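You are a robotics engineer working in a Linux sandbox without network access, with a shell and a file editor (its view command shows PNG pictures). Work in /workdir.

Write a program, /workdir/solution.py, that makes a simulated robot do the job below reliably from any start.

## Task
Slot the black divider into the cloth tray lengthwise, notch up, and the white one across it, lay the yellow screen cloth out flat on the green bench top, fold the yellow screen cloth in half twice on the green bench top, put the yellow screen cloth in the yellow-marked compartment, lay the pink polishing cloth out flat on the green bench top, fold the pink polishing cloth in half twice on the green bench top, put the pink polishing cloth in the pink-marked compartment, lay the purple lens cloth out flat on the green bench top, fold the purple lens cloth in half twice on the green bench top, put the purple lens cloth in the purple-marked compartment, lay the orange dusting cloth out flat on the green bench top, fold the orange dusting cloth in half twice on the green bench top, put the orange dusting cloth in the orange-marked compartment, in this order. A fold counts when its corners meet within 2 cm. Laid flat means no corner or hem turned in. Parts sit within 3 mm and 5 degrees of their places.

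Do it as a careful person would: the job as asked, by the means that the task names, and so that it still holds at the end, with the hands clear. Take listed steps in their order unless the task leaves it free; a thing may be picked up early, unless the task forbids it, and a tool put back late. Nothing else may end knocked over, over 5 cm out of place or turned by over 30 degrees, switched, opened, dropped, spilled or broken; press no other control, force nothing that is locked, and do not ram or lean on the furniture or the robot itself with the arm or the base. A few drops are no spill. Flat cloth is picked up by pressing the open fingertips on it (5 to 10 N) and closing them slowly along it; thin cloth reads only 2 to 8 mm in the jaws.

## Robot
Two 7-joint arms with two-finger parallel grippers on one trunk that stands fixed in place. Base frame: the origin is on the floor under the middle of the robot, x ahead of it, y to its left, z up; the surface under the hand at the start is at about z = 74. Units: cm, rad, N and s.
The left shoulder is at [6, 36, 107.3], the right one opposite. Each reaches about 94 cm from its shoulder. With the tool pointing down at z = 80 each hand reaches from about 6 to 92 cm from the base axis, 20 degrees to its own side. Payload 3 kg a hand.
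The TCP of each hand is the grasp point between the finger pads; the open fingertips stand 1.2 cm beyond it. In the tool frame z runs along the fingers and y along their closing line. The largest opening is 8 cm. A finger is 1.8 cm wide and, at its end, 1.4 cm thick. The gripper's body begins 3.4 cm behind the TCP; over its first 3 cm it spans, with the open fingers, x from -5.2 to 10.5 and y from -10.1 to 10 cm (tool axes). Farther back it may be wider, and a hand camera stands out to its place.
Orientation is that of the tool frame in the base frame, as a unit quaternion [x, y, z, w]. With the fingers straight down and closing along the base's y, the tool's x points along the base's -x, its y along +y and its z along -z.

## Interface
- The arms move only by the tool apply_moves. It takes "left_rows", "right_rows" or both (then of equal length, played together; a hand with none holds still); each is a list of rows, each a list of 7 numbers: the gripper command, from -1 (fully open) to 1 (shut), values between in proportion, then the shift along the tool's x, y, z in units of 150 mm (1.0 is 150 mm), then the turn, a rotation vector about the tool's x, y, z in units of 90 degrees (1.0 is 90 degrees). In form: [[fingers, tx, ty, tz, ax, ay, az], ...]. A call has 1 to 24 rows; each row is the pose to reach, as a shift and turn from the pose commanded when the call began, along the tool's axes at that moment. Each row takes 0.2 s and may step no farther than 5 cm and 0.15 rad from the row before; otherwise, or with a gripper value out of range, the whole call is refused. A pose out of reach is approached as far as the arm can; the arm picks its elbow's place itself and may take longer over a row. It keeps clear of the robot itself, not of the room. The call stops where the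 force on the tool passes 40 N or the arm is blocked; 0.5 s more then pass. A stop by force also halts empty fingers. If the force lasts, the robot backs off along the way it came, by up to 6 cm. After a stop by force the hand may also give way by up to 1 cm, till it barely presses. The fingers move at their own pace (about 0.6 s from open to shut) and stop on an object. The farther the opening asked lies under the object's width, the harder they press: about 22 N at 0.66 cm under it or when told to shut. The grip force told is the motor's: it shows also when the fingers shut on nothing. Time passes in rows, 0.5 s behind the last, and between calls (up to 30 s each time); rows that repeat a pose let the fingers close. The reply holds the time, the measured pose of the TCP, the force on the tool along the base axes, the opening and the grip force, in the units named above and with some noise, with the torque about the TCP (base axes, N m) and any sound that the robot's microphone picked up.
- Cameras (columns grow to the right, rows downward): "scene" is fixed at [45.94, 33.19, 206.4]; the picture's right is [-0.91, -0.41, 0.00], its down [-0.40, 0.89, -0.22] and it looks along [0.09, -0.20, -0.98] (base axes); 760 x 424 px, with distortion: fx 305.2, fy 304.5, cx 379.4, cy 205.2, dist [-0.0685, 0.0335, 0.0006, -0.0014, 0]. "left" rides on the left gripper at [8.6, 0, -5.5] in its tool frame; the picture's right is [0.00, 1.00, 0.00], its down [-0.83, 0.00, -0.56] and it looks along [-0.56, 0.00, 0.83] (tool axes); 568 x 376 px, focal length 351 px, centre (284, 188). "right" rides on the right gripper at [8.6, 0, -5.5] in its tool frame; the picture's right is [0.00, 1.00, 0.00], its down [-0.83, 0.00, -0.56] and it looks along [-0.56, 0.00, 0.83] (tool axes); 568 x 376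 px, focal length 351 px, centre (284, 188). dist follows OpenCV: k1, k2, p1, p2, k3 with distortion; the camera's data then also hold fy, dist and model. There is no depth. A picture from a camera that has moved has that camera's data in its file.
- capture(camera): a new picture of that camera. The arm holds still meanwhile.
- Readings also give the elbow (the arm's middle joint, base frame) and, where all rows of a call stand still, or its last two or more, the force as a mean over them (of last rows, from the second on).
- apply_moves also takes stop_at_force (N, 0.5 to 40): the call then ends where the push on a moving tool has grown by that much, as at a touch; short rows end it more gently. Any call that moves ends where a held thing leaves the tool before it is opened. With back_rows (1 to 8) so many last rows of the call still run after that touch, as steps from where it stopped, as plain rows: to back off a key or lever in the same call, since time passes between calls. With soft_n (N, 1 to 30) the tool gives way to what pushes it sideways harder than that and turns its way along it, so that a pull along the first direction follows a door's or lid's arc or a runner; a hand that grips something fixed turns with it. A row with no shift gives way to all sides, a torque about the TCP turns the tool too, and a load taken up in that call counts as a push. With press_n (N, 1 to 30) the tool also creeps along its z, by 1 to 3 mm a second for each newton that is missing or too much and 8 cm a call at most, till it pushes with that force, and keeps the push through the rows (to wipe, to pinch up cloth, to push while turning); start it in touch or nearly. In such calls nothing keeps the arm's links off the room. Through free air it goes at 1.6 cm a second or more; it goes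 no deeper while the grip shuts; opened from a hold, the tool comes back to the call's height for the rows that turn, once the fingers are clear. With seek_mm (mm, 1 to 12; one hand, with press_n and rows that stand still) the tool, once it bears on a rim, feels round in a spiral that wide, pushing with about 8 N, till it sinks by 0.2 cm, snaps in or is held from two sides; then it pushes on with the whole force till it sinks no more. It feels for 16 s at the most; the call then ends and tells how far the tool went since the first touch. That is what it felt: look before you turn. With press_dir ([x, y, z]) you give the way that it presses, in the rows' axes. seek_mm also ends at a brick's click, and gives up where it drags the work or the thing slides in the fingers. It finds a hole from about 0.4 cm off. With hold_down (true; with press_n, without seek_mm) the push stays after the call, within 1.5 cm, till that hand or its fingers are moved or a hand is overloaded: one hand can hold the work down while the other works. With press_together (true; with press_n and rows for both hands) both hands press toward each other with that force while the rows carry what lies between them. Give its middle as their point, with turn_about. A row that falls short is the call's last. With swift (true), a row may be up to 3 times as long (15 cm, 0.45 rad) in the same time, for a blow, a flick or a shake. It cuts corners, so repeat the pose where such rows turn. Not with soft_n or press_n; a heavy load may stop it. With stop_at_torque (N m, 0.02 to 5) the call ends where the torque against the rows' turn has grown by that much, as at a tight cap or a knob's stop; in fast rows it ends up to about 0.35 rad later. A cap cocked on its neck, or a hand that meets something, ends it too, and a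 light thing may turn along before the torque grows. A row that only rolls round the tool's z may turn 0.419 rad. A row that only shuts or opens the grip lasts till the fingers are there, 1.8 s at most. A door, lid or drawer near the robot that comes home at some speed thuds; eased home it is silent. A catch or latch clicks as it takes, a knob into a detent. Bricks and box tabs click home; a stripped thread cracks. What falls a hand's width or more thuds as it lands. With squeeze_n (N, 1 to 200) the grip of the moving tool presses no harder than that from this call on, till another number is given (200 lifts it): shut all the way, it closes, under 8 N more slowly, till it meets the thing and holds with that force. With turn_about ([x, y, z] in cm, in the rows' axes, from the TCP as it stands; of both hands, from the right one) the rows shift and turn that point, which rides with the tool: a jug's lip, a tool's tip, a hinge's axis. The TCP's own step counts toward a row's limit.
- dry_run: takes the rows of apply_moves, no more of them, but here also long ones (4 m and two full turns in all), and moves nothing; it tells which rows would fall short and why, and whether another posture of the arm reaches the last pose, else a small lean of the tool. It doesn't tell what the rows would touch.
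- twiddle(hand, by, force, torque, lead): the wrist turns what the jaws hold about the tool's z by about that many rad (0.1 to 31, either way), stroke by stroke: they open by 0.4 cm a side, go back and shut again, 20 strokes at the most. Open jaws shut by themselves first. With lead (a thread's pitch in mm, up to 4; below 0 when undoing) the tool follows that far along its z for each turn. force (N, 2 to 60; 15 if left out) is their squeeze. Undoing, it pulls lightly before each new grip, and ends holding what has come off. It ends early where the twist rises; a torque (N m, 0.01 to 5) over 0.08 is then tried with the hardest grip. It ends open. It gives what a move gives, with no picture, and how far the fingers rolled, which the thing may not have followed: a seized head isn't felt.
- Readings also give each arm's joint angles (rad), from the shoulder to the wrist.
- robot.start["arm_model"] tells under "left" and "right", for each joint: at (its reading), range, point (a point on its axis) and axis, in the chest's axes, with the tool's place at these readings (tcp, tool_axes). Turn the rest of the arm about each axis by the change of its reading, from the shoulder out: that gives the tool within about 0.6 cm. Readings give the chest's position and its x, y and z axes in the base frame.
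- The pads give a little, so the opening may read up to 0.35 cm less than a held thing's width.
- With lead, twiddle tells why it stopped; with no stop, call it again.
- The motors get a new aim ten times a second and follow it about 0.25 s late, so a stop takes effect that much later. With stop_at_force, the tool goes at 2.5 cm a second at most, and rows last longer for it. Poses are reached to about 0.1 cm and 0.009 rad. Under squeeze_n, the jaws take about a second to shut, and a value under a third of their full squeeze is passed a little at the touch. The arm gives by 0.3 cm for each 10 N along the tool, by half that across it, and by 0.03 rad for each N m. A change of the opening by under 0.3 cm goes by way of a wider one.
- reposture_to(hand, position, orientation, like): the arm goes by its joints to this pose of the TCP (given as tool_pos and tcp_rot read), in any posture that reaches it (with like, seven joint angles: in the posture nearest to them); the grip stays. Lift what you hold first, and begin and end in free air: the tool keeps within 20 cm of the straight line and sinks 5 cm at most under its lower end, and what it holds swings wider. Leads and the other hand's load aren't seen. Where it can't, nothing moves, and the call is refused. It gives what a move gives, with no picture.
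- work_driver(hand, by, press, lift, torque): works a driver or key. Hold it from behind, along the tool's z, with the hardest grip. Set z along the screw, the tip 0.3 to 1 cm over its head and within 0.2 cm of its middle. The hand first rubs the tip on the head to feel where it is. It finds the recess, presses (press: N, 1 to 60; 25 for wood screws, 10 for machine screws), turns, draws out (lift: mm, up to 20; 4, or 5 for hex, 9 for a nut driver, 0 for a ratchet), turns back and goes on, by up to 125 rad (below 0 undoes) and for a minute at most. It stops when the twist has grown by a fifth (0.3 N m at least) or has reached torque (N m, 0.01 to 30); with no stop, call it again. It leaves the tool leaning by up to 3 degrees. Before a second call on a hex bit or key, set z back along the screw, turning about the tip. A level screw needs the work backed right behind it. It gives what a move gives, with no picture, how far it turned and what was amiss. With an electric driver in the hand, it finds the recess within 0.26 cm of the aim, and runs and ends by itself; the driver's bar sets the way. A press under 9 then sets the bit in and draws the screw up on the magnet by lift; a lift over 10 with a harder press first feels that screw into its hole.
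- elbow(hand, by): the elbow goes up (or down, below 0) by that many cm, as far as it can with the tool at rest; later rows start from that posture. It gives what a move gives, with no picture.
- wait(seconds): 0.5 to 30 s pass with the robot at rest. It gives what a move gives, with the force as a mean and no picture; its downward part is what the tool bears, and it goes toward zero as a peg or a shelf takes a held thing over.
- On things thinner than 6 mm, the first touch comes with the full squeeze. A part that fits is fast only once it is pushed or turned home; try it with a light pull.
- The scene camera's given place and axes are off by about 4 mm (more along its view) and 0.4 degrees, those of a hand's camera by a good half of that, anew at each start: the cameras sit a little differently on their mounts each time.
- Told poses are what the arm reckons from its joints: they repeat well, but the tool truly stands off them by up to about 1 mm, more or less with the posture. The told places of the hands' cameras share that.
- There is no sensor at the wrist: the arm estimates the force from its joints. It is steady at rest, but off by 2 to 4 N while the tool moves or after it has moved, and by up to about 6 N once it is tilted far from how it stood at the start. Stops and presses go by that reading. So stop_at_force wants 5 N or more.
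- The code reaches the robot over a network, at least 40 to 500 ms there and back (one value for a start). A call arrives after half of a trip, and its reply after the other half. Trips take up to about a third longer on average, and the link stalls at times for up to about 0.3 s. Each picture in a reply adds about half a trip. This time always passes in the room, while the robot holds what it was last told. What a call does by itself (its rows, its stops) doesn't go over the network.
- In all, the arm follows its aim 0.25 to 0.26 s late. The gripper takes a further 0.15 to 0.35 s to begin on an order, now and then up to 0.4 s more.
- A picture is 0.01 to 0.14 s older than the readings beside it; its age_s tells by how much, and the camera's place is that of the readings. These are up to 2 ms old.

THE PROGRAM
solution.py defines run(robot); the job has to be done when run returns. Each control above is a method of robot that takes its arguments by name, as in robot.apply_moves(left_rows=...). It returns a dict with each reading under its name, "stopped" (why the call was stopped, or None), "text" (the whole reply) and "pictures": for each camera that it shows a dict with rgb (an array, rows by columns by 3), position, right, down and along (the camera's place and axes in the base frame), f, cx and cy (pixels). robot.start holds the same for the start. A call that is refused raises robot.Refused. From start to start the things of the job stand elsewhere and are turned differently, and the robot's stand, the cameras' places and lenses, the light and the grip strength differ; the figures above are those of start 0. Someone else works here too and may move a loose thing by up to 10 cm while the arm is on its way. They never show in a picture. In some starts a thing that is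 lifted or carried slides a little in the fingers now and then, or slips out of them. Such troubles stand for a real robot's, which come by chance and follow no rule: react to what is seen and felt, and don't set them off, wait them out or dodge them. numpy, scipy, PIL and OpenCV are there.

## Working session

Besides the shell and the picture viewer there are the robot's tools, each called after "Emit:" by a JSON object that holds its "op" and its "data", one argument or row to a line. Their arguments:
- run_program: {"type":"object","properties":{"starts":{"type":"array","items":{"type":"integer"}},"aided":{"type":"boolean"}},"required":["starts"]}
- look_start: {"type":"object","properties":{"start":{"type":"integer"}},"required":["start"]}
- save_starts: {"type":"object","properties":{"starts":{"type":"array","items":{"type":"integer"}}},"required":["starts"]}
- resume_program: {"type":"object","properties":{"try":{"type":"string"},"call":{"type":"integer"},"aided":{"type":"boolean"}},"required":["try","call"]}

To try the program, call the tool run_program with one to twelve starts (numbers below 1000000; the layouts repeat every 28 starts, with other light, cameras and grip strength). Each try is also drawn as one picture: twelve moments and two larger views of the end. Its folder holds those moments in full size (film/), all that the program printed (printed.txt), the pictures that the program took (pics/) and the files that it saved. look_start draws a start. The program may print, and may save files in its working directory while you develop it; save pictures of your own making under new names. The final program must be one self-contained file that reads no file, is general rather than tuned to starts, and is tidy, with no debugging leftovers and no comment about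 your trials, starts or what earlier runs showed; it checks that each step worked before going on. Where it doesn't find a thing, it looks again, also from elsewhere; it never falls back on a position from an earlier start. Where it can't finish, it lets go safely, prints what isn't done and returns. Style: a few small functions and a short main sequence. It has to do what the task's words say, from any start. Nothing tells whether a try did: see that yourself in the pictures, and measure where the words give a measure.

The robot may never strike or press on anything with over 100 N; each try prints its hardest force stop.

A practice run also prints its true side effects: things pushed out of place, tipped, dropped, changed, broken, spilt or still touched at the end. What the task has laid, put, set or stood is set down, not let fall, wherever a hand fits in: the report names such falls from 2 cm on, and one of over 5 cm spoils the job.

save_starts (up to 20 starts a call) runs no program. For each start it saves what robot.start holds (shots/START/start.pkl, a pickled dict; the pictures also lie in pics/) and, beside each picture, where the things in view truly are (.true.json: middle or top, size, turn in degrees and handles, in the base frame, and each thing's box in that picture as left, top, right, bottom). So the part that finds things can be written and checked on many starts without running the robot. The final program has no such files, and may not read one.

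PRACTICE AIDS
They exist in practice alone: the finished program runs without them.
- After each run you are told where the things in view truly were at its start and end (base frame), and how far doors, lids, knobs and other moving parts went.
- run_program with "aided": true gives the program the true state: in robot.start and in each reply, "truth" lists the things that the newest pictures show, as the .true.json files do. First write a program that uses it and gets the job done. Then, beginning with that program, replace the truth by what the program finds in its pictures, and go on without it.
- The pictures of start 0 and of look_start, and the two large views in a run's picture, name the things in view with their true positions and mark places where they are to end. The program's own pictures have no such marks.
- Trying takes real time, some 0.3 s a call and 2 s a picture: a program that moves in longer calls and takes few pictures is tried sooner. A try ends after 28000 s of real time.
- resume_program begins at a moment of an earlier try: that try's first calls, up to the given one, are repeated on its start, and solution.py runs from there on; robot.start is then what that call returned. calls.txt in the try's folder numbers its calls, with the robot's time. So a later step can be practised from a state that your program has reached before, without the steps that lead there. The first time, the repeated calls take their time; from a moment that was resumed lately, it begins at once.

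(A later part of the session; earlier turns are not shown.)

```bash
cd /workdir; sed -n '421,$p' src/4_cloth.py
```

```text
    """How far an outline falls short of each corner of its rectangle."""
    return np.array([-depth_in(outline, corner) for corner in see_rectangle(outline)])


def misshape(outline, width, length):
    """How far, at worst, an outline is from a full rectangle of a size."""
    box = see_rectangle(outline)
    sides = norm(box - np.roll(box, -1, axis=0))
    ragged = max(abs(depth_in(np.float32(box), xy)) for xy in outline)
    log("  shape", sides, "blunt %.2f ragged %.2f" % (bluntness(outline).max(), ragged))  #dbg
    return max(*bluntness(outline), ragged, *0.6 * np.abs(np.sort(sides) - [width, width, length, length]))


def openness(outline):
    return cv2.contourArea(outline) / CLOTH_SIDE ** 2


def far_hem(site, outline):
    """Left and right corner of a straight, square hem on the far side of an outline, or None."""
    found = []
    tips = see_corners(np.float32(see_rectangle(outline)) if openness(outline) > 0.9 else outline)
    for right, ahead, back in tips:
        for left, on, behind in tips:
            along = heading(left - right)
            bends = np.array([heading(ahead), heading(-behind), heading(back) - 90, heading(on) - 90]) - along
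            awkward = max(0, abs(wrap(along - 95)) - 40) + 20 * max(0, reach("left", left) - 78, reach("right", right) - 78)
            awkward += 40 * (min(site.room_at(left + 2.4 * towards(along - 135)), site.room_at(right + 2.4 * towards(along - 45))) < 3.3)
            found.append((abs(norm(left - right) - CLOTH_SIDE + 0.5) + np.abs(wrap(bends)).sum() / 12 + awkward / 4, left, right))
    flaw, left, right = min(found, key=lambda hem: hem[0], default=(np.inf,) * 3)
    log("  hem flaw", np.round(flaw, 1), left, right)  #dbg
    return [outline[norm(outline - tip).argmin()] for tip in (left, right)] if flaw < 11 else None


def lay_by_hem(rig, site, left, right):
    """Lift a cloth by both corners of its far hem, pull that hem taut and draw the cloth out flat."""
    middle, ahead = (left + right) / 2, heading(right - left) + 90
    inward = -towards(ahead)
    if not take_corners(rig, {"left": left, "right": right}, inward):
        spots = abreast(middle, norm(right - left) - 2, ahead)
        return carry(rig, spots, inward, [(3, 2), (1, 0.8), (0, 0.8, 3), (0, 0.8), (0, 0.8), (0, 5)], pace=1.2)
    span = norm(rig.place("left") - rig.place("right"))
    carry(rig, abreast(middle, span, ahead), inward, [(7, 7), (9, CLOTH_SIDE + 3)], pace=3)
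    carry(rig, abreast(middle, CLOTH_SIDE + 1, ahead), inward, [(9, CLOTH_SIDE + 3)], pace=0.1, stop_at_force=5)
    log("   taut", span, norm(rig.place("left") - rig.place("right")), rig.state["left_force"], rig.state["right_force"], (rig.state["stopped"] or "")[:60])  #dbg
    lay_down(rig, site.work - [CLOTH_SIDE / 2, 0], norm(rig.place("left") - rig.place("right")) - TUNE("ease", 0.9), 0)


def smooth_out(rig, site, colour, outline):
    """Wipe out the corners of a spread cloth, two opposite ones at a time; returns its new outline.

    The last diagonal stays a little stretched, which sets back the layer that will lie inside the second fold.
    """
    box = see_rectangle(outline)
    for left, right, pull in ((3, 1, 0), (0, 2, TUNE("pull", 0.3))):
        iron(rig, {"left": corner_of(box, left), "right": corner_of(box, right)}, pull=pull)
    return survey(rig, site, colour)


def lay_flat(rig, site, colour):
    """Spread a cloth out in the work area; returns its outline."""
    outline, hem_lifts_left = find_cloth(rig, site, colour), 0
    for _ in range(TUNE("lays", 12)):
        strays = [later for later in COLOURS[COLOURS.index(colour) + 1:]
                  if later in site.cloths and depth_in(site.cloths[later], site.work) > -19]
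        hem = not strays and hem_lifts_left and openness(outline) > 0.36 and far_hem(site, outline)
        hem_lifts_left = hem_lifts_left - 1 if hem else 4
        if strays:
            log("  STRAY", strays)  #dbg
            set_aside(rig, site, strays[0])
        elif hem:
            lay_by_hem(rig, site, *hem)
        elif pick_up(rig, site, colour) == "left":
            open_in_air(rig, site, colour)
        else:
            put_down(rig, "right", site.work + 6 * LEFTWARD)
        outline = survey(rig, site, colour)
        if openness(outline) > 0.9: log("  blunt", bluntness(outline))  #dbg
        if openness(outline) > 0.9 and bluntness(outline)[2:].max() < 1.05:
            outline = smooth_out(rig, site, colour, outline)
            if misshape(outline, CLOTH_SIDE, CLOTH_SIDE) < 0.8:
                return outline
    raise Mishap("the cloth does not lie flat")


def fold_first(rig, site, colour, outline):
    """Lift the flat cloth by its middle line and draw it down doubled; returns its new outline.

    Its near corners come to overhang the bench, so that a finger can later get under them.
    """
    box = see_rectangle(outline)
    log("   skew", norm(box[0] - box[2]) - norm(box[1] - box[3]))  #dbg
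    left, right = (box[0] + box[3]) / 2, (box[1] + box[2]) / 2
    spots = pair(left + 5.2 * unit(right - left), right + 1.75 * unit(left - right), gap=TUNE("g1", 4.8))
    along, onward = towards(STRIP_ANGLE), towards(STRIP_ANGLE + 90)
    pinch_up(rig, spots)
    carry(rig, spots, onward, [(0, 3)], pace=1.5)
    check_grip(rig, *SIDE)
    carry(rig, spots, onward, [(0, 14)], pace=2)
    tips = np.array([site.edge - TUNE("over", 1.5), max(site.work[1] - 7, 7)])
    grip = tips + 12.1 * onward + 5.2 * along
    ends = pair(grip, grip + norm(spots["left"][:2] - spots["right"][:2]) * along)
    ends["right"][4] = 22
    run = np.interp(tips[1] - site.tray[1], [31, 36], [-17.5, -19])
    swing_round(rig, ends, onward, run, 14)
    corners(rig, "doubled")  #dbg
    carry(rig, ends, onward, [(run, 11.6), (-12.5, 9.8), (-9, 8)], pace=2)
    ends["left"][4] = -7  # keeps the wrist off the shoulder
    carry(rig, ends, onward, [(-5.5, 5), (-2, 2.2), (0, 1)], pace=2)
    wipe = [(2.5, 1.3), (3.3, 1), (4, 0.5), (4.1, 0.35), (4.1, 0.35), (4.1, 1.3), (4.1, 2.3)]
    carry(rig, ends, onward, [(0, 1, 1)], hold=1)
    carry(rig, ends, onward, [(gap / 2 - 0.5, 1, gap) for gap in (2, 3, 4, 4)] + wipe, pace=1.2)
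    rig.move({hand: [ends[hand] + [*(run * along), 9, 0, 0, 0, 0]] for hand, run in (("left", 5), ("right", 9))})
    NOW["tag"] = "f1"  #dbg
    rig.move({"left": [pose(grip + [14, 12], BENCH_Z + 20)], "right": [pose(grip + [22, -14], BENCH_Z + 16, 90)]})
    outline = look_down(rig, colour, tips + 12 * along + 6 * onward, smooth=True)
    if misshape(outline, CLOTH_SIDE / 2, CLOTH_SIDE) > TUNE("f1", 1.1):
        raise Mishap("the first fold is uneven")
    return outline


def corner_of(box, index):
    """A corner of a box and the direction that halves its angle."""
    return box[index], unit(unit(box[index - 1] - box[index]) + unit(box[index - 3] - box[index]))


def corner_near(rig, hand, colour, box, index):
    """Where a hand's camera now sees a near corner, which may have slid along its side or risen."""
    picture, (tip, inward) = rig.look(hand), corner_of(box, index)
    cloth, eye = see_spread(picture, colour), picture["position"][:2]
    cloth = cloth[norm(cloth - tip) < 5]
    if not len(cloth):
        raise Mishap("the cloth has slid away")
    sight, across = cloth[np.argmin(cloth @ inward)] - eye, box[0] - box[1]
    return eye + sight * min(1, (tip - eye) @ across / (sight @ across))


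def left_beyond(rig, colour, inward):
    """How far cloth still shows beyond the right hand's fingers after they have scooped up a corner."""
    run, aside = turned(see_spread(rig.look("right"), colour) - rig.place("right")[:2], -heading(inward)).T
    log("   beyond", np.min(run[(run > -6) & (np.abs(aside) < 2.5)], initial=0), np.min(run[np.hypot(run, aside) < 6], initial=0))  #dbg
    return -np.min(run[(run > -6) & (np.abs(aside) < 2.5)], initial=0)


def let_go(rig, hands, onward):
    """Open hands on corners that stand up between their fingers, keeping the rear fingers still, and lift them."""
    def way(hand):
        line = rig.axes(hand)[:, 1] * np.sign(rig.axes(hand)[:2, 1] @ onward)
        for gap, rise in ((1.7, 0), (2.5, 0), (3.3, 0), (4, 0), (4, 0), (4, 1), (4, 2.6)):
            place = rig.place(hand) + (gap - 0.9) / 2 * line
            yield pose(place, place[2] + rise, gap=gap)

    rig.move({hand: [pose(gap=0.9)] for hand in hands}, hold=1)
    rig.move({hand: list(way(hand)) for hand in hands})


def take_far_corners(rig, colour, outline):
    """Scoop up both far corners of a doubled cloth with the right hand; returns the box that the cloth fills."""
    for shallower in (0.1, -0.1, -0.4):
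        box = see_rectangle(outline, STRIP_ANGLE)
        along, across = unit(box[2] + box[3] - box[0] - box[1]), unit(box[3] - box[2])
        near = outline[norm(outline - box[2]) < 3 - depth_in(outline, box[2])] - box[2]
        tip = box[2] + np.max(near @ along) * along + np.min(near @ across) * across
        rel(rig, "strip", tip, along)  #dbg
        held = take_corners(rig, {"right": tip + shallower * along}, -along, 2)
        if held and rig.width("right") > 1.4 * CLOTH_THICKNESS and left_beyond(rig, colour, -along) < 2.6:
            rel(rig, "scooped", tip, along); shot(rig, "right", "scoop")  #dbg
            rig.move({"right": [pose(box[2] - 1.7 * along + 0.8 * across, TOUCH_Z + 1.6, heading(across), 24, 0)]}, pace=1)
            rel(rig, "back", tip, along)  #dbg
            return box
        rel(rig, "missed", tip, along); shot(rig, "right", "miss")  #dbg
        rig.move({"right": [pose(tip - 1.8 * along + 0.9 * across, TOUCH_Z + 1.1)]}, pace=1)
        let_go(rig, ["right"], along)
        iron(rig, {"right": (tip + across, -along)}, 4.5, -0.4)
        outline = look_down(rig, colour, box.mean(axis=0))
        if misshape(outline, CLOTH_SIDE / 2, CLOTH_SIDE) > 1.3:
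            break
    raise Mishap("the far corners would not come up together")


def take_crease(rig, box):
    """Pinch the far end of a doubled cloth's crease with the left hand."""
    along, across = unit(box[2] + box[3] - box[0] - box[1]), unit(box[3] - box[2])
    for deeper in (0, 0.6, 1.1):
        if not rig.holds("left"):
            tip = box[3] - across - deeper * (along + across / 2)
            pinch(rig, {"left": corner_spot("left", tip, turned(-along, 10), 1.6, 2.6, lean=5)}, 0.7, 0.15)
    rel(rig, "pinched", tip, along)  #dbg
    check_grip(rig, *SIDE)


def turn_over(rig, colour, box):
    """Lay the far end of a doubled cloth, which the hands hold, onto its near end."""
    def arc(corner, *steps):
        end = [box[0], corner] + turned(np.array(TUNE("land", [[2.77, -0.65], [2.87, 0.63]])), heading(along))
        spots = [pair(*(start + share * (end - start)), lean=22) for share, _ in steps]
        for both, (share, _) in zip(spots, steps):
            both["left"][[2, 5]] += [0.5 * share, -18 * share]  # keeps the wrist off the shoulder
        rig.move({hand: [both[hand] + [0, 0, rise, 0, 0, 0, 0] for both, (_, rise) in zip(spots, steps)] for hand in SIDE}, pace=2)

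    along, start = unit(box[2] + box[3] - box[0] - box[1]), np.array([rig.place(hand)[:2] for hand in SIDE])
    arc(box[1], *TUNE("arc", [(0.08, 2), (0.22, 5), (0.37, 7.5), (0.55, 7.5), (0.72, 5.5)]))
    corner = corner_near(rig, "right", colour, box, 1)
    log("   end moved", turned(corner - box[1], -heading(along)).round(1).tolist()); shot(rig, "right", "aim")  #dbg
    arc(corner, *TUNE("last", [(0.84, 3), (0.93, 1.4), (1, 0.9)]))
    grips(rig, SIDE); rel(rig, "land", box[1], along); NOW["ref"] = box[1], along; shot(rig, "right", "land")  #dbg
    ends = [rig.place(hand)[:2] for hand in SIDE]
    let_go(rig, SIDE, -along)
    rel(rig, "opened", *NOW["ref"]); shot(rig, "right", "open")  #dbg
    rig.move({hand: [pose(rig.place(hand)[:2] + 14 * along, TOUCH_Z + 12)] for hand in SIDE})
    rig.move({"left": [rig.rest["left"]]})
    for grip in ends[::-1]:
        iron(rig, {"right": (grip - 2 * along, along)}, 4)
        rel(rig, "ironed", *NOW["ref"])  #dbg


def look_down(rig, colour, place, z=BENCH_Z + 0.3, smooth=False):
    """Outline of a folded cloth, seen by the right hand from close above a place."""
    rig.move({"right": [view_pose(np.append(place, z), 36, 0, -30), pose(gap=8)], "left": [rig.rest["left"]]})
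    rig.raise_elbows()
    picture = rig.look("right")
    outline = see_cloth(picture, colour, z)
    keep_survey(rig, picture, outline, place)  #dbg
    if outline is None:
        raise Mishap(f"the {colour} cloth is not where it was put")
    log("   rumples", see_rumples(picture, outline, z))  #dbg
    if smooth and see_rumples(picture, outline, z) > 0.4:
        raise Mishap(f"the {colour} cloth lies rumpled")
    return outline


def fold_second(rig, colour, outline, tolerance=0.68):
    """Fold the doubled cloth end onto end and press the crease; returns its new outline."""
    NOW["tag"] = "f1"  #dbg
    box = see_rectangle(outline, STRIP_ANGLE); order(rig, box); log("   tip at", box[1])  #dbg
    box = take_far_corners(rig, colour, outline)
    take_crease(rig, box)
    turn_over(rig, colour, box)
    NOW["tag"] = "f2"  #dbg
    box = see_rectangle(look_down(rig, colour, (box[0] + box[1] + 2 * box.mean(axis=0)) / 4), STRIP_ANGLE)
    along = unit(box[2] + box[3] - box[0] - box[1])
    pat(rig, "right", [box[2] + share * (box[3] - box[2]) - along for share in (0.75, 0.2)], heading(along) + 90, 4)
    outline = look_down(rig, colour, box.mean(axis=0), smooth=True)
    rel(rig, "folded", *NOW.pop("ref"))  #dbg
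    if misshape(outline, *FOLDED_SIZE) > tolerance:
        raise Mishap("the second fold is uneven")
    return outline


def take_tips(rig, colour, brink, overhang, inward):
    """Brush up the corners of a folded cloth that overhang the bench's brink, and lift the cloth by them."""
    def go(*steps, **options):
        """Each step gives run and rise of the outer fingertip, roll, opening and how far the pad has turned to face the corners."""
        rig.move({"right": [scooping("right", brink + run * inward, towards(share * heading(inward)), 0, BENCH_Z + rise, roll, gap)
                            for run, rise, roll, gap, share in steps]}, **options)

    out, spare = -min(overhang, 3.4) - 0.5, np.clip(overhang - 2.3, 0, 1.2)
    go((out, 8, 7, 7.9, 0), (out, 2, 20, 7.9, 0), (out, -1.2, 20, 7.9, 0))
    go((out + 0.5, -1.95, 20, 7.9, 0), (-1.1 - spare / 4, -1.95, 20, 7.9, 0), (-0.4, 0.15, 20, 7.9, 0), pace=0.18)
    shot(rig, "right", "tips"); rel(rig, "brushed", brink, inward)  #dbg
    closing = np.array(TUNE("closing", [(0.3, 0.55, 20, 5, 0.3), (0.6, 1.1, 20, 2.5, 1), (0.7, 1.2, 20, SOFT_GRIP, 1)]))
    go(*closing + [-spare / 2, spare, 0, 0, 0], pace=0.18, hold=2)
    shot(rig, "right", "tips"); allc(rig, "tips")  #dbg
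    if left_beyond(rig, colour, inward) > 2.4:
        raise Mishap("a corner of the cloth was left behind")
    rig.move({"right": [pose(brink + run * inward, TOUCH_Z + rise, roll=0) for run, rise in ((1.4, 3.5), (3, 9), (10, 19), (13, 23))]},
             pace=1.5)
    shot(rig, "right", "tips"); allc(rig, "up")  #dbg
    check_grip(rig, "right")


def drape(rig, place, onward):
    """Draw a cloth that hangs by its corners down into a compartment, let go and wipe the corners flat."""
    def go(*steps, **options):
        rig.move({"right": [pose(place + run * onward, TOUCH_Z + 0.4 + rise, heading(onward) - 90, 0, -lean, gap)
                            for run, rise, lean, gap in steps]}, **options)

    go((2, 23, 15, None), smooth=True)
    rig.raise_elbows()
    go((-12, 22, 42, None), smooth=True, hold=3)
    go((-12, 17, 42, None), (-9, 14.5, 36, None), (-5, 11.5, 26, None), (0, 7, 16, None), (3, 3, 8, None), (4.2, 1.1, 0, None), pace=2)
    shot(rig, "right", "drape"); rel(rig, "drape", place, onward)  #dbg
    go((4.2, 1.1, 0, 1), (4.7, 1.1, 0, 2), *[(4.9, 1.1, 0, 2.4)] * 2, (6.7, 1.1, 0, 2.4), (6.7, 4.5, 0, 2.4), pace=1.2)
    shot(rig, "right", "drape"); rel(rig, "let go", place, onward)  #dbg
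    start = TUNE("wipe", 4)
    go((start, 4, 0, 0.2), *[(start, 1, 0, 0.2)] * 2, (7, 1, 0, 0.2), *[(7, 0.5, 0, 0.2)] * 3, (7, 1.3, 0, 1.4), (7, 1.6, 0, 1.4),
       (7, 5, 0, 1.4), pace=1.2)


def stow(rig, site, colour, outline):
    """Take the folded cloth to its compartment."""
    site.marks = find_marks(rig, "right", site.marks)
    place, onward = site.marks[TUNE("to", colour)], towards(wrap(tray_pose(site.marks)[1], 90) + 45)
    box = see_rectangle(look_down(rig, colour, middle_of(outline)), STRIP_ANGLE)
    rel(rig, "pushed", *corner_of(box, 1))  #dbg
    tip, inward = corner_of(box, 1)
    overhang = (site.edge - tip[0]) / inward[0]
    log("   overhang", overhang)  #dbg
    take_tips(rig, colour, tip + overhang * inward, overhang, inward)
    drape(rig, place, onward)
    NOW["tag"] = "in"  #dbg
    outline = look_down(rig, colour, place, TRAY_FLOOR_Z + 0.4, smooth=True)
    rel(rig, "stowed", place, onward)  #dbg
    if norm(middle_of(outline) - place) > 2.5 or misshape(outline, *FOLDED_SIZE) > 1.45:
        raise Mishap("the cloth does not lie folded in its compartment")


def withdraw(rig, hand):
    """Open a hand and take it up, away from the other one and to its rest."""
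    place = rig.place(hand)
    room = max(0, 18 - abs(place - rig.place(OTHER[hand]))[1])
    rig.move({hand: [pose(gap=max(rig.width(hand), 2.5)), pose(), pose(), pose(z=max(place[2], BENCH_Z + 6)),
                     pose(place[:2] + room * SIDE[hand] * LEFTWARD, max(place[2], BENCH_Z + 18)), rig.rest[hand]]})


def set_down(rig, site):
    """Lower whatever the hands hold onto the work area and take them to their rests."""
    for hand in sorted(SIDE, key=lambda hand: rig.holds(hand) * rig.place(hand)[2]):
        with suppress(Mishap):
            if rig.holds(hand) and not rig.holds(OTHER[hand]) and rig.place(hand)[2] > BENCH_Z + 5:
                rig.move({hand: [pose(z=BENCH_Z + 35, pitch=0, roll=0)]})
                put_down(rig, hand, site.work + 6 * LEFTWARD)
            withdraw(rig, hand)
```

```bash
cd /workdir; cat src/2_vision.py src/3_tray.py; cat dev/t2.py | head -80
```

```text
# ------------------------------------------------------------------ vision

# Lowest hue, highest hue and lowest saturation.
TINTS = {"yellow": (42, 80, 0.45), "pink": (305, 358, 0.22), "purple": (238, 290, 0.25),
         "orange": (5, 28.5, 0.42), "green": (130, 190, 0.3), "brown": (28.5, 48, 0.27)}
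FINGER_TINT = np.array([0.94, 1.025, 1.035])


def colour_cast(picture):
    """A hand camera's gain in each colour, from the grey roots of the open fingers."""
    roots = np.float32(picture["rgb"])[-15:, np.r_[45:85, -85:-45]]
    gain = np.median(roots, axis=(0, 1)) / FINGER_TINT
    return gain / gain.mean()


def remounted(picture, error):
    """The picture with its camera shifted and turned by an error given in the camera's axes."""
    axes = np.array([picture["right"], picture["down"], picture["along"]], float)
    right, down, along = Rotation.from_rotvec(error[3:], degrees=True).as_matrix() @ axes
    return dict(picture, position=picture["position"] + error[:3] @ axes, right=right, down=down, along=along)


def project(picture, points):
    """Pixels at which 3D points show."""
    seen = (points - picture["position"]) @ np.array([picture["right"], picture["down"], picture["along"]]).T
    return picture["f"] * seen[:, :2] / np.maximum(seen[:, 2:], 1e-3) + [picture["cx"] - 0.5, picture["cy"] - 0.5]


def rays(picture, pixels):
    slope = (np.reshape(pixels, (-1, 2)) - [picture["cx"] - 0.5, picture["cy"] - 0.5]) / picture["f"]
    return slope @ np.array([picture["right"], picture["down"]]) + picture["along"]


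def on_level(picture, pixels, z):
    """Where pixels lie on the level plane at height z."""
    ray, eye = rays(picture, pixels), picture["position"]
    return np.float32(eye[:2] + ray[:, :2] * (z - eye[2]) / np.minimum(ray[:, 2:], -1e-3))


def hsv(picture):
    return cv2.split(cv2.cvtColor(cv2.GaussianBlur(np.float32(picture["rgb"]) / 255, (0, 0), 0.8), cv2.COLOR_RGB2HSV))


def tint_mask(picture, colour, against_grey=False):
    low, high, pale = TINTS[colour]
    if against_grey:
        cast = np.median(picture["rgb"], axis=(0, 1))
        picture = dict(picture, rgb=picture["rgb"] / cast * cast.mean())
        low, high, pale = low - 6, high + 8, 0.2
    hue, saturation, value = hsv(picture)
    return np.uint8((hue > low) & (hue < high) & (saturation > pale) & (saturation * value > 0.03))


def square(size):
    return np.ones((size, size), np.uint8)


def contours(mask, mode=cv2.RETR_EXTERNAL):
    return [c for c in cv2.findContours(mask, mode, cv2.CHAIN_APPROX_NONE)[0] if len(c) > 40]


def middle_of(outline):
    moments = cv2.moments(np.float32(outline))
    return np.array([moments["m10"], moments["m01"]]) / moments["m00"]


def see_marks(picture):
    """Middles of the tray's coloured frames that show whole, by colour."""
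    marks = {}
    for colour in COLOURS:
        for contour in contours(tint_mask(picture, colour), cv2.RETR_LIST):
            outline = on_level(picture, contour, TRAY_FLOOR_Z)
            area, box = cv2.contourArea(outline), np.prod(cv2.minAreaRect(outline)[1])
            if cv2.contourArea(contour, oriented=True) > 0 and 85 < area < 135 and area > 0.93 * box:
                marks[colour] = middle_of(outline)
    return marks


def see_bars(picture, shade, top_z):
    """Black or white bars standing over the bench, each as (middle, direction, length) of its top edge."""
    _, saturation, value = hsv(picture)
    green = tint_mask(picture, "green")
    if not green.any():
        return []
    ground = green | tint_mask(picture, "brown")
    bright = value > 0.7 * np.median(value[green > 0])
    bars = []
    for contour in contours(cv2.morphologyEx(np.uint8((saturation < 0.27) & (bright == (shade == "white"))),
                                             cv2.MORPH_OPEN, square(3))):
        blob = cv2.drawContours(np.zeros_like(green), [contour], 0, 1, -1)
        around = cv2.dilate(blob, square(11)) > cv2.dilate(blob, square(7))
        outline = on_level(picture, contour, top_z)
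        _, size, angle = cv2.minAreaRect(outline)
        if max(size) < 12 or min(size) > 7 or ground[around].mean() < 0.55:
            continue
        angle += 90 * (size[0] < size[1])
        along, across = turned(outline - picture["position"][:2], -angle).T
        far = np.percentile(across, 90 if across.mean() > 0 else 10)
        middle = [(along.min() + along.max()) / 2, far - 0.15 * np.sign(far)]
        bars.append((picture["position"][:2] + turned(middle, angle), angle, np.ptp(along)))
    return bars


def see_cloth(picture, colour, z=BENCH_Z + 0.15):
    """Outline of a cloth that lies at height z, or None."""
    core = cv2.morphologyEx(tint_mask(picture, colour), cv2.MORPH_OPEN, square(3))
    solid = cv2.erode(core, square(21))
    outlines = [on_level(picture, contour, z) for contour in contours(core)
                if (cv2.drawContours(np.zeros_like(core), [contour], 0, 1, -1) & solid).any()]
    outlines = [outline for outline in outlines if 25 < cv2.contourArea(outline) < 900]
    return max(outlines, key=cv2.contourArea, default=None)


def see_spread(picture, colour):
    """The places on the bench's level at which a colour shows."""
    mask = cv2.morphologyEx(tint_mask(picture, colour), cv2.MORPH_OPEN, square(5))
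    return on_level(picture, np.argwhere(mask)[:, ::-1], BENCH_Z)


def see_rumples(picture, outline, z):
    """How strongly the brightness changes inside an outline, as it does at ridges and stray hems."""
    grid = middle_of(outline) + np.mgrid[-14:14:0.1, -14:14:0.1].reshape(2, -1).T
    pixels = np.float32(project(picture, np.column_stack([grid, np.full(len(grid), z)]))).reshape(280, 280, 2)
    value = cv2.GaussianBlur(cv2.remap(hsv(picture)[2], pixels, None, cv2.INTER_LINEAR), (0, 0), 1.5)
    inside = cv2.fillPoly(np.zeros((280, 280), np.uint8), [np.int32((outline - grid[0]) * 10)[:, ::-1].copy()], 1)
    change = np.hypot(*np.gradient(np.log(value + 0.01), 0.1)) * (distance_transform_edt(inside) > 17)
    return np.sort(change, axis=None)[-100]


def colours_along(picture, places, z):
    """The colours that show at a row of places, about height z."""
    points = np.array([[*xy, z + rise] for rise in (-0.3, 0, 0.3) for xy in places])
    pixels = np.float32(project(picture, points)).reshape(3, -1, 2)
    return cv2.remap(np.float32(picture["rgb"]), pixels, None, cv2.INTER_LINEAR, borderMode=cv2.BORDER_REPLICATE).mean(axis=0)


def see_notch(picture, middle, angle, z):
    """Where a bar's face is cut through at height z, or None."""
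    along = np.arange(-8, 8, 0.04)
    face = colours_along(picture, middle + along[:, None] * towards(angle), z)
    before, after = np.roll(face, 16, axis=0), np.roll(face, -16, axis=0)
    narrowness = norm(face - (before + after) / 2) - norm(before - after)
    peak = narrowness.argmax()
    contrast = norm(face - (before + after)[peak] / 2) * (np.abs(along - along[peak]) < 0.64)
    log("   notch", narrowness[peak], along[peak])  #dbg
    return middle + along[contrast > contrast.max() / 2].mean() * towards(angle) if narrowness[peak] > 18 else None


def see_dark_line(picture, place, angle, z):
    """Where a black bar, seen from above, crosses a line through a place. Its sharp edge tells it from its shadow."""
    run = np.arange(-13, 13, 0.04)
    value = colours_along(picture, place + run[:, None] * towards(angle), z).max(axis=1)
    fall = (np.roll(value, 4) - np.roll(value, -4)) * (np.abs(run - run[value.argmin()]) < 1.2)
    edge = np.abs(fall).argmax()
    return place + (run[edge] + 0.22 * np.sign(fall[edge])) * towards(angle) if value.min() < 0.65 * np.median(value) else None


def see_corners(outline):
    """Sharp outward corners of an outline, each as (tip, one edge's direction, the other's)."""
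    ring = outline if cv2.contourArea(outline, oriented=True) > 0 else outline[::-1]
    ring = np.vstack([ring, ring[:1]])
    run = np.append(0, np.cumsum(norm(np.diff(ring, axis=0))))
    ring = np.column_stack([np.interp(np.arange(0, run[-1], 0.1), run, column) for column in ring.T])
    ahead = unit(np.roll(ring, -35, axis=0) - np.roll(ring, -6, axis=0))
    behind = unit(np.roll(ring, 35, axis=0) - np.roll(ring, 6, axis=0))
    chord = unit(np.roll(ring, -20, axis=0) - np.roll(ring, 20, axis=0))
    bulge = np.sum((ring - np.roll(ring, 20, axis=0)) * turned(chord, -90), axis=1)
    peaks = (bulge > 0.8) & (bulge == np.max([np.roll(bulge, shift) for shift in range(-15, 16)], axis=0))
    return list(zip(ring[peaks], ahead[peaks], behind[peaks]))


def see_rectangle(outline, ahead=0):
    """Corners of the four-sided fit to an outline, looking ahead: near left, near right, far right, far left."""
    middle, _, angle = cv2.minAreaRect(outline)
    facings = ahead + wrap(angle - ahead, 90) + np.array([90, 180, 270, 0])
    points = np.column_stack([outline - middle, np.ones(len(outline))])
    lines = np.array([[*towards(side), -np.max(points[:, :2] @ towards(side))] for side in facings])
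    for _ in range(3):
        depths = -points @ lines.T
        clear = np.sort(depths)[:, 1] > 1.5
        for index, side in enumerate(facings):
            out, along = turned(points[clear & (depths.argmin(axis=1) == index), :2], -side).T
            if len(out) > 20:
                slope, offset = np.polyfit(along, out, 1)
                lines[index] = np.append(turned([1, -slope], side), -offset) / np.hypot(1, slope)
    meets = np.cross(lines, np.roll(lines, -1, axis=0))
    return middle + meets[:, :2] / meets[:, 2:]


# ------------------------------------------------------- tray and dividers

# Length, direction in the tray and height of the notch's middle over the lower edge.
DIVIDERS = {"black": (34.2, 0, 2.7), "white": (32.2, 90, 0.7)}
DIVIDER_HEIGHT = 3.4
STAND_Z = BENCH_Z + 0.8
GRIP_HEIGHT = 2.2
GRIP_OFFSET = 2.2


def look_at(rig, hand, xy, turn=0, distance=50):
    """Picture of a place on the bench, from as nearly above as the arm reaches."""
    xy = np.array(xy, float)
    pitch = np.interp(reach(hand, xy), [45, 85], [-25, 8])
    view = view_pose(np.append(xy, BENCH_Z), distance, bearing(hand, xy) + turn, pitch)
    rig.move({hand: [view], OTHER[hand]: [rig.rest[OTHER[hand]]]})
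    rig.raise_elbows()
    return rig.look(hand)


def tray_pose(marks):
    """Middle of the tray and the direction of its long side."""
    corners = np.array(list(marks.values()))
    spokes = sorted(corners - corners.mean(axis=0), key=heading)
    sides = spokes[0] + spokes[1], spokes[1] + spokes[2]
    long_side, short_side = sorted(sides, key=norm, reverse=True)
    angle = heading(long_side)
    return corners.mean(axis=0), angle + wrap(heading(short_side) - angle, 90) / 2


class Site:
    """Where things on the bench were last seen."""

    def __init__(self, marks):
        self.marks = marks
        self.stands = {}
        self.cloths = {}
        self.edge = None
        self.right_edge = self.tray[1] - 24

    @property
    def tray(self):
        return tray_pose(self.marks)[0]

    @property
    def stand(self):
        return np.mean([middle for middle, _ in self.stands.values()] or [self.tray + [24, 25]], axis=0)

    @property
    def work(self):
        """Middle of the free patch of bench beside the tray."""
        return np.array([48, max(self.tray[1] + 38, 0)])

    def note_cloths(self, picture):
        """Keep and return the outlines of the cloths that a picture shows on the bench."""
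        seen = {colour: see_cloth(picture, colour) for colour in COLOURS}
        self.cloths = {colour: outline for colour, outline in seen.items()
                       if outline is not None and middle_of(outline)[1] > self.right_edge}
        return self.cloths

    def room_at(self, xy):
        """How far a place is from the walls and bars that a finger must not come down on."""
        run = np.linspace(-17, 17, 35)[:, None]
        tray, angle = tray_pose(self.marks)
        walls = [(tray + offset * towards(side + 90), side) for side in (angle, angle + 90) for offset in (-17, 0, 17)]
        return min(norm(middle + run * towards(side) - xy).min() for middle, side in walls + list(self.stands.values()))


def find_marks(rig, hand, known=None):
    """All four marks of the tray. Once their pattern is known, seeing some of them is enough."""
    guess = tray_pose(known)[0] if known else (45, -30)
    places = [guess, (45, -42), (45, -18), (58, -30)]
    for attempt in range(8):
        seen = see_marks(look_at(rig, hand, places.pop(0), (0, 20, -20)[attempt % 3] - 20 * (hand == "left")))
        log("   marks", seen)  #dbg
        if len(seen) == len(COLOURS):
            return seen
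        if known and seen:
            before, now = (np.array([marks[colour] for colour in seen]) for marks in (known, seen))
            angle = heading(now[-1] - now[0]) - heading(before[-1] - before[0])
            return {colour: now.mean(axis=0) + turned(xy - before.mean(axis=0), angle) for colour, xy in known.items()}
        places.insert(0 if seen else len(places), np.mean(list(seen.values()), axis=0) if seen else guess)
    raise Mishap("the tray was not found")


def calibrate(rig, hand, tray):
    """Find how the hand's camera really sits, from the tray's marks seen from several sides."""
    pictures = [look_at(rig, hand, tray, turn, distance) for turn, distance in ((50, 52), (0, 42), (-50, 52))]
    sights = [(picture, COLOURS.index(colour), project(picture, np.array([[*xy, TRAY_FLOOR_Z]])))
              for picture in pictures for colour, xy in see_marks(picture).items()]

    def misfit(unknown):
        marks = np.column_stack([tray + unknown[6:].reshape(4, 2), [TRAY_FLOOR_Z] * 4])
        misses = [project(remounted(picture, unknown[:6]), marks[[mark]]) - pixel for picture, mark, pixel in sights]
        return np.append(misses, 1.5 * unknown[:6])

    rig.mount[hand] = rig.mount[hand] + least_squares(misfit, np.zeros(14)).x[:6]
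    fit = least_squares(misfit, np.zeros(14)); log("calib", hand, len(sights), fit.x[:6], "rms", fit.fun[:-6].std().round(2), "tray", tray + fit.x[6:].reshape(4, 2).mean(0))  #dbg


def find_divider(rig, hand, shade, guess):
    """Middle and direction of a divider in its stand, with its notch the right way up."""
    length, _, notch_height = DIVIDERS[shade]
    for place in (guess, (68, -20), (68, 5), (55, -5)):
        picture = look_at(rig, hand, place, -bearing(hand, np.array(place)) / 2)
        for closer in range(4):
            bars = [bar for bar in see_bars(picture, shade, STAND_Z + DIVIDER_HEIGHT) if bar[2] < length + 2]
            log("   bars", shade, bars)  #dbg
            if not bars:
                break
            middle, angle, seen = max(bars, key=lambda bar: bar[2])
            if closer and seen > length / 2 and norm(middle - place) < 3:
                notch = see_notch(picture, middle, angle, STAND_Z + notch_height)
                if notch is not None:
                    return notch, angle
            place = middle
            rig.move({hand: [view_pose(np.append(place, STAND_Z + 3), 33 + closer, wrap(angle + 90, 180), 2 * closer)]})
            picture = rig.look(hand)
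    raise Mishap(f"the {shade} divider was not found")


def divider_grip(hand, middle, angle):
    """Where and at what yaw a hand holds a divider, clear of the notch."""
    facing = bearing(hand, middle) - 20 * SIDE[hand]
    yaw = facing + wrap(angle - facing, 180)
    return middle - GRIP_OFFSET * towards(yaw), yaw


def take_divider(rig, hand, middle, angle, floor_z):
    xy, yaw = divider_grip(hand, middle, angle)
    rig.move({hand: [pose(xy - 3 * unit(xy - SHOULDER[hand]), BENCH_Z + 14, yaw, 0, 0, 3), pose(xy, floor_z + 5.5)]})
    if not rig.move({hand: [pose(z=floor_z + GRIP_HEIGHT)]}, stop_at_force=8):
        rig.move({hand: [pose(gap=1), pose(gap=0)]}, hold=1)
    rig.move({hand: [pose(z=floor_z + GRIP_HEIGHT + 2), pose(z=TRAY_RIM_Z + 6)]}, pace=2)
    log("  took", rig.width(hand))  #dbg


def lower_divider(rig, hand, middle, angle):
    """Lower a divider into the tray, jiggling and feeling it into its slots; tells whether it reached the floor."""
    xy, yaw = divider_grip(hand, middle, angle)
    home = TRAY_FLOOR_Z + GRIP_HEIGHT
    rig.move({hand: [pose(xy, home + 7.5, yaw, 0, 0), pose(z=home + 5)]}, pace=3.5)
    if not rig.holds(hand):
        raise Mishap("the divider is not in the fingers")
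    jiggle = [pose(xy + turned([0.3, 0.12] * towards(45 * step), yaw), home + 3.9 - 0.04 * step) for step in range(36)]
    if rig.move({hand: [pose(z=home + 4)] + jiggle + [pose(xy), pose(z=home - 0.1)]}, pace=0.3, stop_at_force=8):
        rig.move({hand: [pose(xy + (rig.place(hand)[:2] - xy) @ towards(yaw) * towards(yaw))]})
    thing(rig, hand, "down")  #dbg
    height = np.inf
    while home + 0.5 < rig.place(hand)[2] < height - 0.3:
        height = rig.place(hand)[2]
        rig.feel_in(hand)
        thing(rig, hand, "sought")  #dbg
    if rig.place(hand)[2] < home + 0.5:
        return True
    rig.move({hand: [pose(z=home + 9)]}, pace=1)
    return False


def press_home(rig, hand):
    """Let go of a divider, press on its top edge and check its height."""
    top = TRAY_FLOOR_Z + DIVIDER_HEIGHT + TOUCH_Z - BENCH_Z
    rig.move({hand: [pose(gap=2), pose(), pose(z=top + 1.2), pose(), pose(gap=0)]}, pace=2)
    touched = rig.move({hand: [pose(z=top - 0.6)]}, pace=0.2, stop_at_force=7)
    height = rig.place(hand)[2] - top
    thing(rig, hand, f"pressed {touched} {height:.2f}")  #dbg
    rig.move({hand: [pose(z=top + 8), pose(gap=8)]})
    if not touched or abs(height) > 0.2:
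        raise Mishap("a divider does not stand on the tray's floor")


def stand_on_bench(rig, site, hand):
    """Stand the divider that a hand holds on its edge in the work area, loose between the fingers; returns its place."""
    xy, yaw = divider_grip(hand, site.work - [0, 10], 0)
    rig.move({hand: [pose(z=TRAY_RIM_Z + 8), pose(xy, yaw=yaw, pitch=0, roll=0), pose(z=BENCH_Z + 6)]}, pace=3.5)
    rig.move({hand: [pose(z=BENCH_Z + GRIP_HEIGHT - 0.5)]}, pace=0.3, stop_at_force=8)
    rig.move({hand: [pose(gap=0.8), pose(), pose(), pose(z=BENCH_Z + GRIP_HEIGHT)]}, pace=0.5)
    thing(rig, hand, "stood")  #dbg
    return xy + GRIP_OFFSET * towards(yaw), yaw


def slot_in(rig, site, hand, shade):
    """Set the divider that a hand holds into the tray; if it will not go in, renew the grip on the bench."""
    for _ in range(3):
        tray, angle = tray_pose(site.marks)
        log("  tray", tray, angle)  #dbg
        if lower_divider(rig, hand, tray, angle + DIVIDERS[shade][1]):
            return press_home(rig, hand)
        stand_on_bench(rig, site, hand)
        rig.move({hand: [pose(gap=0), pose(), pose(), pose(z=TRAY_RIM_Z + 6)]}, pace=2)
        site.marks = find_marks(rig, hand, site.marks)
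    site.stands[shade] = stand_on_bench(rig, site, hand)
    rig.move({hand: [pose(gap=3), pose(), pose(), pose(z=BENCH_Z + 14)]})
    raise Mishap(f"the {shade} divider would not go in")


def beside_slots(rig, site):
    """Middle and direction of the black divider if an end of it has missed its slot, else None."""
    site.marks = find_marks(rig, "right", site.marks)
    picture, (tray, angle) = rig.look("right"), tray_pose(site.marks)
    slots = [tray + run * towards(angle) for run in (-15, 15)]
    ends = [see_dark_line(picture, slot, angle + 90, TRAY_FLOOR_Z + DIVIDER_HEIGHT / 2) for slot in slots]
    if any(end is None for end in ends):
        raise Mishap("the black divider does not show in the tray")
    log("  seat", turned(np.subtract(ends, slots), -angle)[:, 1])  #dbg
    return (np.mean(ends, axis=0), heading(ends[1] - ends[0])) if norm(np.subtract(ends, slots)).max() > 0.4 else None


def fit_divider(rig, site, shade):
    """Take a divider from its stand to its slots. The white one only goes down if both are in place."""
    hand = min(SIDE, key=lambda hand: max(reach(hand, site.stands[shade][0]), reach(hand, site.tray)))
    site.marks = find_marks(rig, hand, site.marks)
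    site.stands[shade] = find_divider(rig, hand, shade, site.stands[shade][0])
    divider_error(rig, hand, shade, *site.stands[shade])  #dbg
    take_divider(rig, hand, *site.stands[shade], STAND_Z)
    for _ in range(5):
        slot_in(rig, site, hand, shade)
        hand, astray = "right", shade == "black" and beside_slots(rig, site)
        if not astray:
            return
        take_divider(rig, hand, *astray, TRAY_FLOOR_Z)
    slot_in(rig, site, hand, shade)


exec(open('/workdir/dev/mock.py').read())
def box(x0,x1,y0,y1):
    c=np.array([[x0,y0],[x1,y0],[x1,y1],[x0,y1],[x0,y0]]); return np.float32(np.vstack([np.linspace(c[i],c[i+1],100) for i in range(4)]))
def rb(c,l,w,a): return np.float32(c+turned(box(0,l,0,w),a))
shot=lambda *a:0; keep_survey=lambda *a:0; leaves_layer=lambda *a:False; corner_near=lambda r,h,c,b,i:b[i]
for off in (-10,0,10):
  for col in ('purple',) if off else COLOURS:
    print('off',off,col); rig=Rig(Mock()); tray=np.array([45,-31.+off]); marks=dict(zip(COLOURS,tray+np.array([[-8.7,8.2],[8.7,8.2],[-8.7,-8.2],[8.7,-8.2]])))
    site=Site(marks); site.edge=23; rig.rest['left'][1]+=site.work[1]; see_marks=lambda p: marks
    W=site.work; T=np.array([20,max(W[1]-7,7)]); O=[rb(T,25,12.8,STRIP_ANGLE)]+[rb(T,12.8,12.8,STRIP_ANGLE)]*3+[rb(marks[col]-6.4,12.8,12.8,0)]
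    see_cloth=lambda p,c,*a: O.pop(0) if len(O)>1 else O[0]
    rig.move({"left": [view_pose(np.append(W, BENCH_Z), 45, -90, -28)],"right": [pose(site.work - [5, 34], BENCH_Z + 22, 45, 0, 0)]}); rig.raise_elbows()
    o=fold_first(rig,site,col,rb(W-12.5,25,25,0)); o=fold_second(rig,col,o); stow(rig,site,col,o); print(rig.state['t'])
```

```bash
cd /workdir; cat solution.py; ls -d */ | head -30; ls -dt tries/* 2>/dev/null | head -5; nproc
```

```text
import time
def run(robot):
    print(time.time(), time.monotonic(), robot.start['t'])
    s = robot.wait(seconds=2)
    print(time.time(), time.monotonic(), s['t'])
__pycache__/
dev/
pics/
runs/
shots/
src/
src_088/
src_098/
src_108/
src_111/
src_119/
src_120/
src_121/
src_124/
src_126/
src_127/
src_128/
start0/
view/
2
```

```bash
cd /workdir; ls -ldt --time-style=full-iso runs/* | head -40; for d in $(ls -dt runs/* | head -3); do ls -l --time-style=full-iso $d | head -14; cat $d/printed.txt | head -3; done
```

```text
drwxr-xr-x 3 agent agent 4096 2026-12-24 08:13:13.740814858 +0000 runs/131_start262
drwxr-xr-x 3 agent agent 4096 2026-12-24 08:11:26.428810936 +0000 runs/130_start262
drwxr-xr-x 4 agent agent 4096 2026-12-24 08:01:17.692788687 +0000 runs/129_start262
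drwxr-xr-x 4 agent agent 4096 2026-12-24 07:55:40.096776348 +0000 runs/129_start257
drwxr-xr-x 4 agent agent 4096 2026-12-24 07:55:39.460776325 +0000 runs/129_start276
drwxr-xr-x 4 agent agent 4096 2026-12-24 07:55:34.620776148 +0000 runs/129_start268
drwxr-xr-x 4 agent agent 4096 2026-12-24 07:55:12.360775335 +0000 runs/129_start272
drwxr-xr-x 4 agent agent 4096 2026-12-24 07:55:05.484775083 +0000 runs/129_start265
drwxr-xr-x 4 agent agent 4096 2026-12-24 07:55:02.096774959 +0000 runs/129_start266
drwxr-xr-x 4 agent agent 4096 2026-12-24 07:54:58.000774810 +0000 runs/129_start271
drwxr-xr-x 4 agent agent 4096 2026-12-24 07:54:49.428774496 +0000 runs/129_start278
drwxr-xr-x 4 agent agent 4096 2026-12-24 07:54:37.668774067 +0000 runs/129_start258
drwxr-xr-x 4 agent agent 4096 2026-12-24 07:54:36.612774028 +0000 runs/129_start277
drwxr-xr-x 4 agent agent 4096 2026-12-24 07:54:25.704773629 +0000 runs/129_start274
drwxr-xr-x 4 agent agent 4096 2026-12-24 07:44:50.692752613 +0000 runs/128_start206
drwxr-xr-x 4 agent agent 4096 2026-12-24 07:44:08.864751084 +0000 runs/128_start224
drwxr-xr-x 4 agent agent 4096 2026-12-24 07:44:03.412750885 +0000 runs/128_start230
drwxr-xr-x 4 agent agent 4096 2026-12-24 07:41:24.092745062 +0000 runs/128_start232
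drwxr-xr-x 4 agent agent 4096 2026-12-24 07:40:50.068743819 +0000 runs/128_start229
drwxr-xr-x 4 agent agent 4096 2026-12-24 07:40:35.652743292 +0000 runs/128_start227
drwxr-xr-x 4 agent agent 4096 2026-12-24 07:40:32.596743180 +0000 runs/128_start235
drwxr-xr-x 4 agent agent 4096 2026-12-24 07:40:05.912742205 +0000 runs/128_start226
drwxr-xr-x 4 agent agent 4096 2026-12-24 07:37:56.376737470 +0000 runs/128_start225
drwxr-xr-x 4 agent agent 4096 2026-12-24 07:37:18.864736099 +0000 runs/128_start247
drwxr-xr-x 4 agent agent 4096 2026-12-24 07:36:53.840735185 +0000 runs/128_start231
drwxr-xr-x 4 agent agent 4096 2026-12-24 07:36:47.092734938 +0000 runs/128_start228
drwxr-xr-x 4 agent agent 4096 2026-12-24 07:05:04.932665416 +0000 runs/127_start208
drwxr-xr-x 4 agent agent 4096 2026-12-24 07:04:18.196663707 +0000 runs/127_start223
drwxr-xr-x 4 agent agent 4096 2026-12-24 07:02:10.116659026 +0000 runs/127_start205
drwxr-xr-x 4 agent agent 4096 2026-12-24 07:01:50.688658316 +0000 runs/127_start211
drwxr-xr-x 4 agent agent 4096 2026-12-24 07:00:41.740655796 +0000 runs/127_start219
drwxr-xr-x 4 agent agent 4096 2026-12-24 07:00:38.052655661 +0000 runs/127_start207
drwxr-xr-x 4 agent agent 4096 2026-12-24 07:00:29.500655349 +0000 runs/127_start209
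drwxr-xr-x 4 agent agent 4096 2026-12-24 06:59:44.748653713 +0000 runs/127_start213
drwxr-xr-x 4 agent agent 4096 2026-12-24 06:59:17.308652710 +0000 runs/127_start212
drwxr-xr-x 4 agent agent 4096 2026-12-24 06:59:00.500652096 +0000 runs/127_start210
drwxr-xr-x 4 agent agent 4096 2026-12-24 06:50:32.784633539 +0000 runs/127_start217
drwxr-xr-x 4 agent agent 4096 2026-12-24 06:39:05.912608435 +0000 runs/127_start206
drwxr-xr-x 4 agent agent 4096 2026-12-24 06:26:45.008581355 +0000 runs/126_start200
drwxr-xr-x 4 agent agent 4096 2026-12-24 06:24:47.412577057 +0000 runs/126_start204
total 744
-rw-r--r-- 1 agent agent   1564 1970-01-01 00:00:00.000000000 +0000 calls.txt
drwxr-xr-x 2 agent agent   4096 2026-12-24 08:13:13.736814858 +0000 film
-rw-r--r-- 1 agent agent 744600 1970-01-01 00:00:00.000000000 +0000 film.png
-rw-r--r-- 1 agent agent     82 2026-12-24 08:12:57.603983059 +0000 printed.txt
-rw-r--r-- 1 agent agent    166 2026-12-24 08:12:43.296681711 +0000 solution.py
1798099969.4185312 68155.430782756 177.5
1798099977.6057646 68163.618016458 180.1
total 1296
-rw-r--r-- 1 agent agent    1893 1970-01-01 00:00:00.000000000 +0000 calls.txt
drwxr-xr-x 2 agent agent    4096 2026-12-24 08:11:26.424810936 +0000 film
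-rw-r--r-- 1 agent agent 1226239 1970-01-01 00:00:00.000000000 +0000 film.png
-rw-r--r-- 1 agent agent     970 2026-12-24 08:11:11.672810397 +0000 log.txt
-rw-r--r-- 1 agent agent       0 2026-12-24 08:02:26.783242898 +0000 printed.txt
-rw-r--r-- 1 agent agent   78250 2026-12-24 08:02:26.441584129 +0000 solution.py
-rw-r--r-- 1 agent agent     119 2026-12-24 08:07:52.053796011 +0000 trace.txt
total 1960
-rw-r--r-- 1 agent agent    2724 1970-01-01 00:00:00.000000000 +0000 calls.txt
drwxr-xr-x 2 agent agent    4096 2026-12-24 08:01:17.676788687 +0000 film
-rw-r--r-- 1 agent agent 1365705 1970-01-01 00:00:00.000000000 +0000 film.png
-rw-r--r-- 1 agent agent    3551 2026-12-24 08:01:01.240788086 +0000 log.txt
drwxr-xr-x 2 agent agent    4096 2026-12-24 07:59:39.420147504 +0000 pics
-rw-r--r-- 1 agent agent       0 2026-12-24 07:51:27.351715254 +0000 printed.txt
-rw-r--r-- 1 agent agent   77959 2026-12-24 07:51:27.010484954 +0000 solution.py
-rw-r--r-- 1 agent agent   14941 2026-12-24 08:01:01.240545897 +0000 trace.txt
-rw-r--r-- 1 agent agent  318250 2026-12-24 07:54:21.392773472 +0000 views.pkl
-rw-r--r-- 1 agent agent   67425 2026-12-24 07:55:31.421029626 +0000 x_01raside.png
-rw-r--r-- 1 agent agent   68500 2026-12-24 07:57:38.377917219 +0000 x_02raside.png
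-rw-r--r-- 1 agent agent   65218 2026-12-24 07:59:38.798150611 +0000 x_03raside.png
```

```bash
cd /workdir; for d in runs/128_* runs/127_* runs/126_*; do echo $d $(stat -c %y $d/printed.txt | cut -c12-19) $(stat -c %y $d/trace.txt | cut -c12-19) $(stat -c %y $d | cut -c12-19) $(tail -1 $d/trace.txt | cut -d' ' -f1) $(ls $d/pics | wc -l) $(du -sm $d | cut -f1); done; df -h /workdir | tail -1; free -m | head -2
```

```text
runs/128_start206 07:09:10 07:44:12 07:44:50 1081.2 214 55
runs/128_start224 07:09:10 07:43:26 07:44:08 1273.3 226 48
runs/128_start225 07:09:43 07:37:22 07:37:56 1046.4 174 44
runs/128_start226 07:09:09 07:39:38 07:40:05 1128.5 192 44
runs/128_start227 07:09:43 07:39:59 07:40:35 1162.3 214 61
runs/128_start228 07:09:09 07:36:08 07:36:47 973.1 152 38
runs/128_start229 07:09:44 07:40:18 07:40:50 1218.1 202 45
runs/128_start230 07:09:44 07:43:10 07:44:03 1304.9 218 42
runs/128_start231 07:09:09 07:36:21 07:36:53 953.7 188 47
runs/128_start232 07:09:44 07:40:46 07:41:24 1206.4 226 49
runs/128_start235 07:09:46 07:39:56 07:40:32 1218.0 206 47
runs/128_start247 07:09:09 07:36:48 07:37:18 1033.8 176 39
runs/127_start205 06:32:28 07:01:36 07:02:10 1111.9 186 39
runs/127_start206 06:38:49 06:38:49 06:39:05 387.5 116 20
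runs/127_start207 06:32:31 07:00:00 07:00:38 1112.1 176 41
runs/127_start208 06:31:48 07:04:32 07:05:04 1195.5 206 45
runs/127_start209 06:32:39 06:59:48 07:00:29 1044.0 182 40
runs/127_start210 06:31:48 06:58:21 06:59:00 1009.8 170 35
runs/127_start211 06:32:38 07:01:07 07:01:50 1073.2 198 49
runs/127_start212 06:32:25 06:58:36 06:59:17 1016.9 186 39
runs/127_start213 06:31:47 06:59:17 06:59:44 963.9 170 45
runs/127_start217 06:32:38 06:50:11 06:50:32 681.9 122 24
runs/127_start219 06:31:49 07:00:07 07:00:41 1002.5 188 46
runs/127_start223 06:31:49 07:03:43 07:04:18 1140.1 212 55
runs/126_start191 05:52:21 06:20:15 06:20:49 883.0 156 39
runs/126_start192 05:53:03 06:16:08 06:16:49 787.0 132 30
runs/126_start193 05:52:22 06:23:56 06:24:27 947.2 164 43
runs/126_start194 05:52:23 06:21:23 06:21:57 934.7 144 37
runs/126_start195 05:52:22 06:19:06 06:19:41 942.4 116 33
runs/126_start196 05:52:23 06:21:58 06:22:36 966.2 186 39
runs/126_start197 05:52:22 06:21:12 06:21:44 943.6 160 39
runs/126_start198 05:52:58 06:20:03 06:20:52 923.2 150 35
runs/126_start199 05:53:03 06:18:41 06:19:22 844.0 168 39
runs/126_start200 05:52:59 06:25:07 06:26:45 988.4 214 54
runs/126_start203 05:53:01 06:17:15 06:18:01 795.5 154 38
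runs/126_start204 05:53:02 06:23:29 06:24:47 968.3 188 48
/dev/vda        252G  6.8G   75G   9% /
               total        used        free      shared  buff/cache   available
Mem:            3984         402        3434          13         401        3582
```

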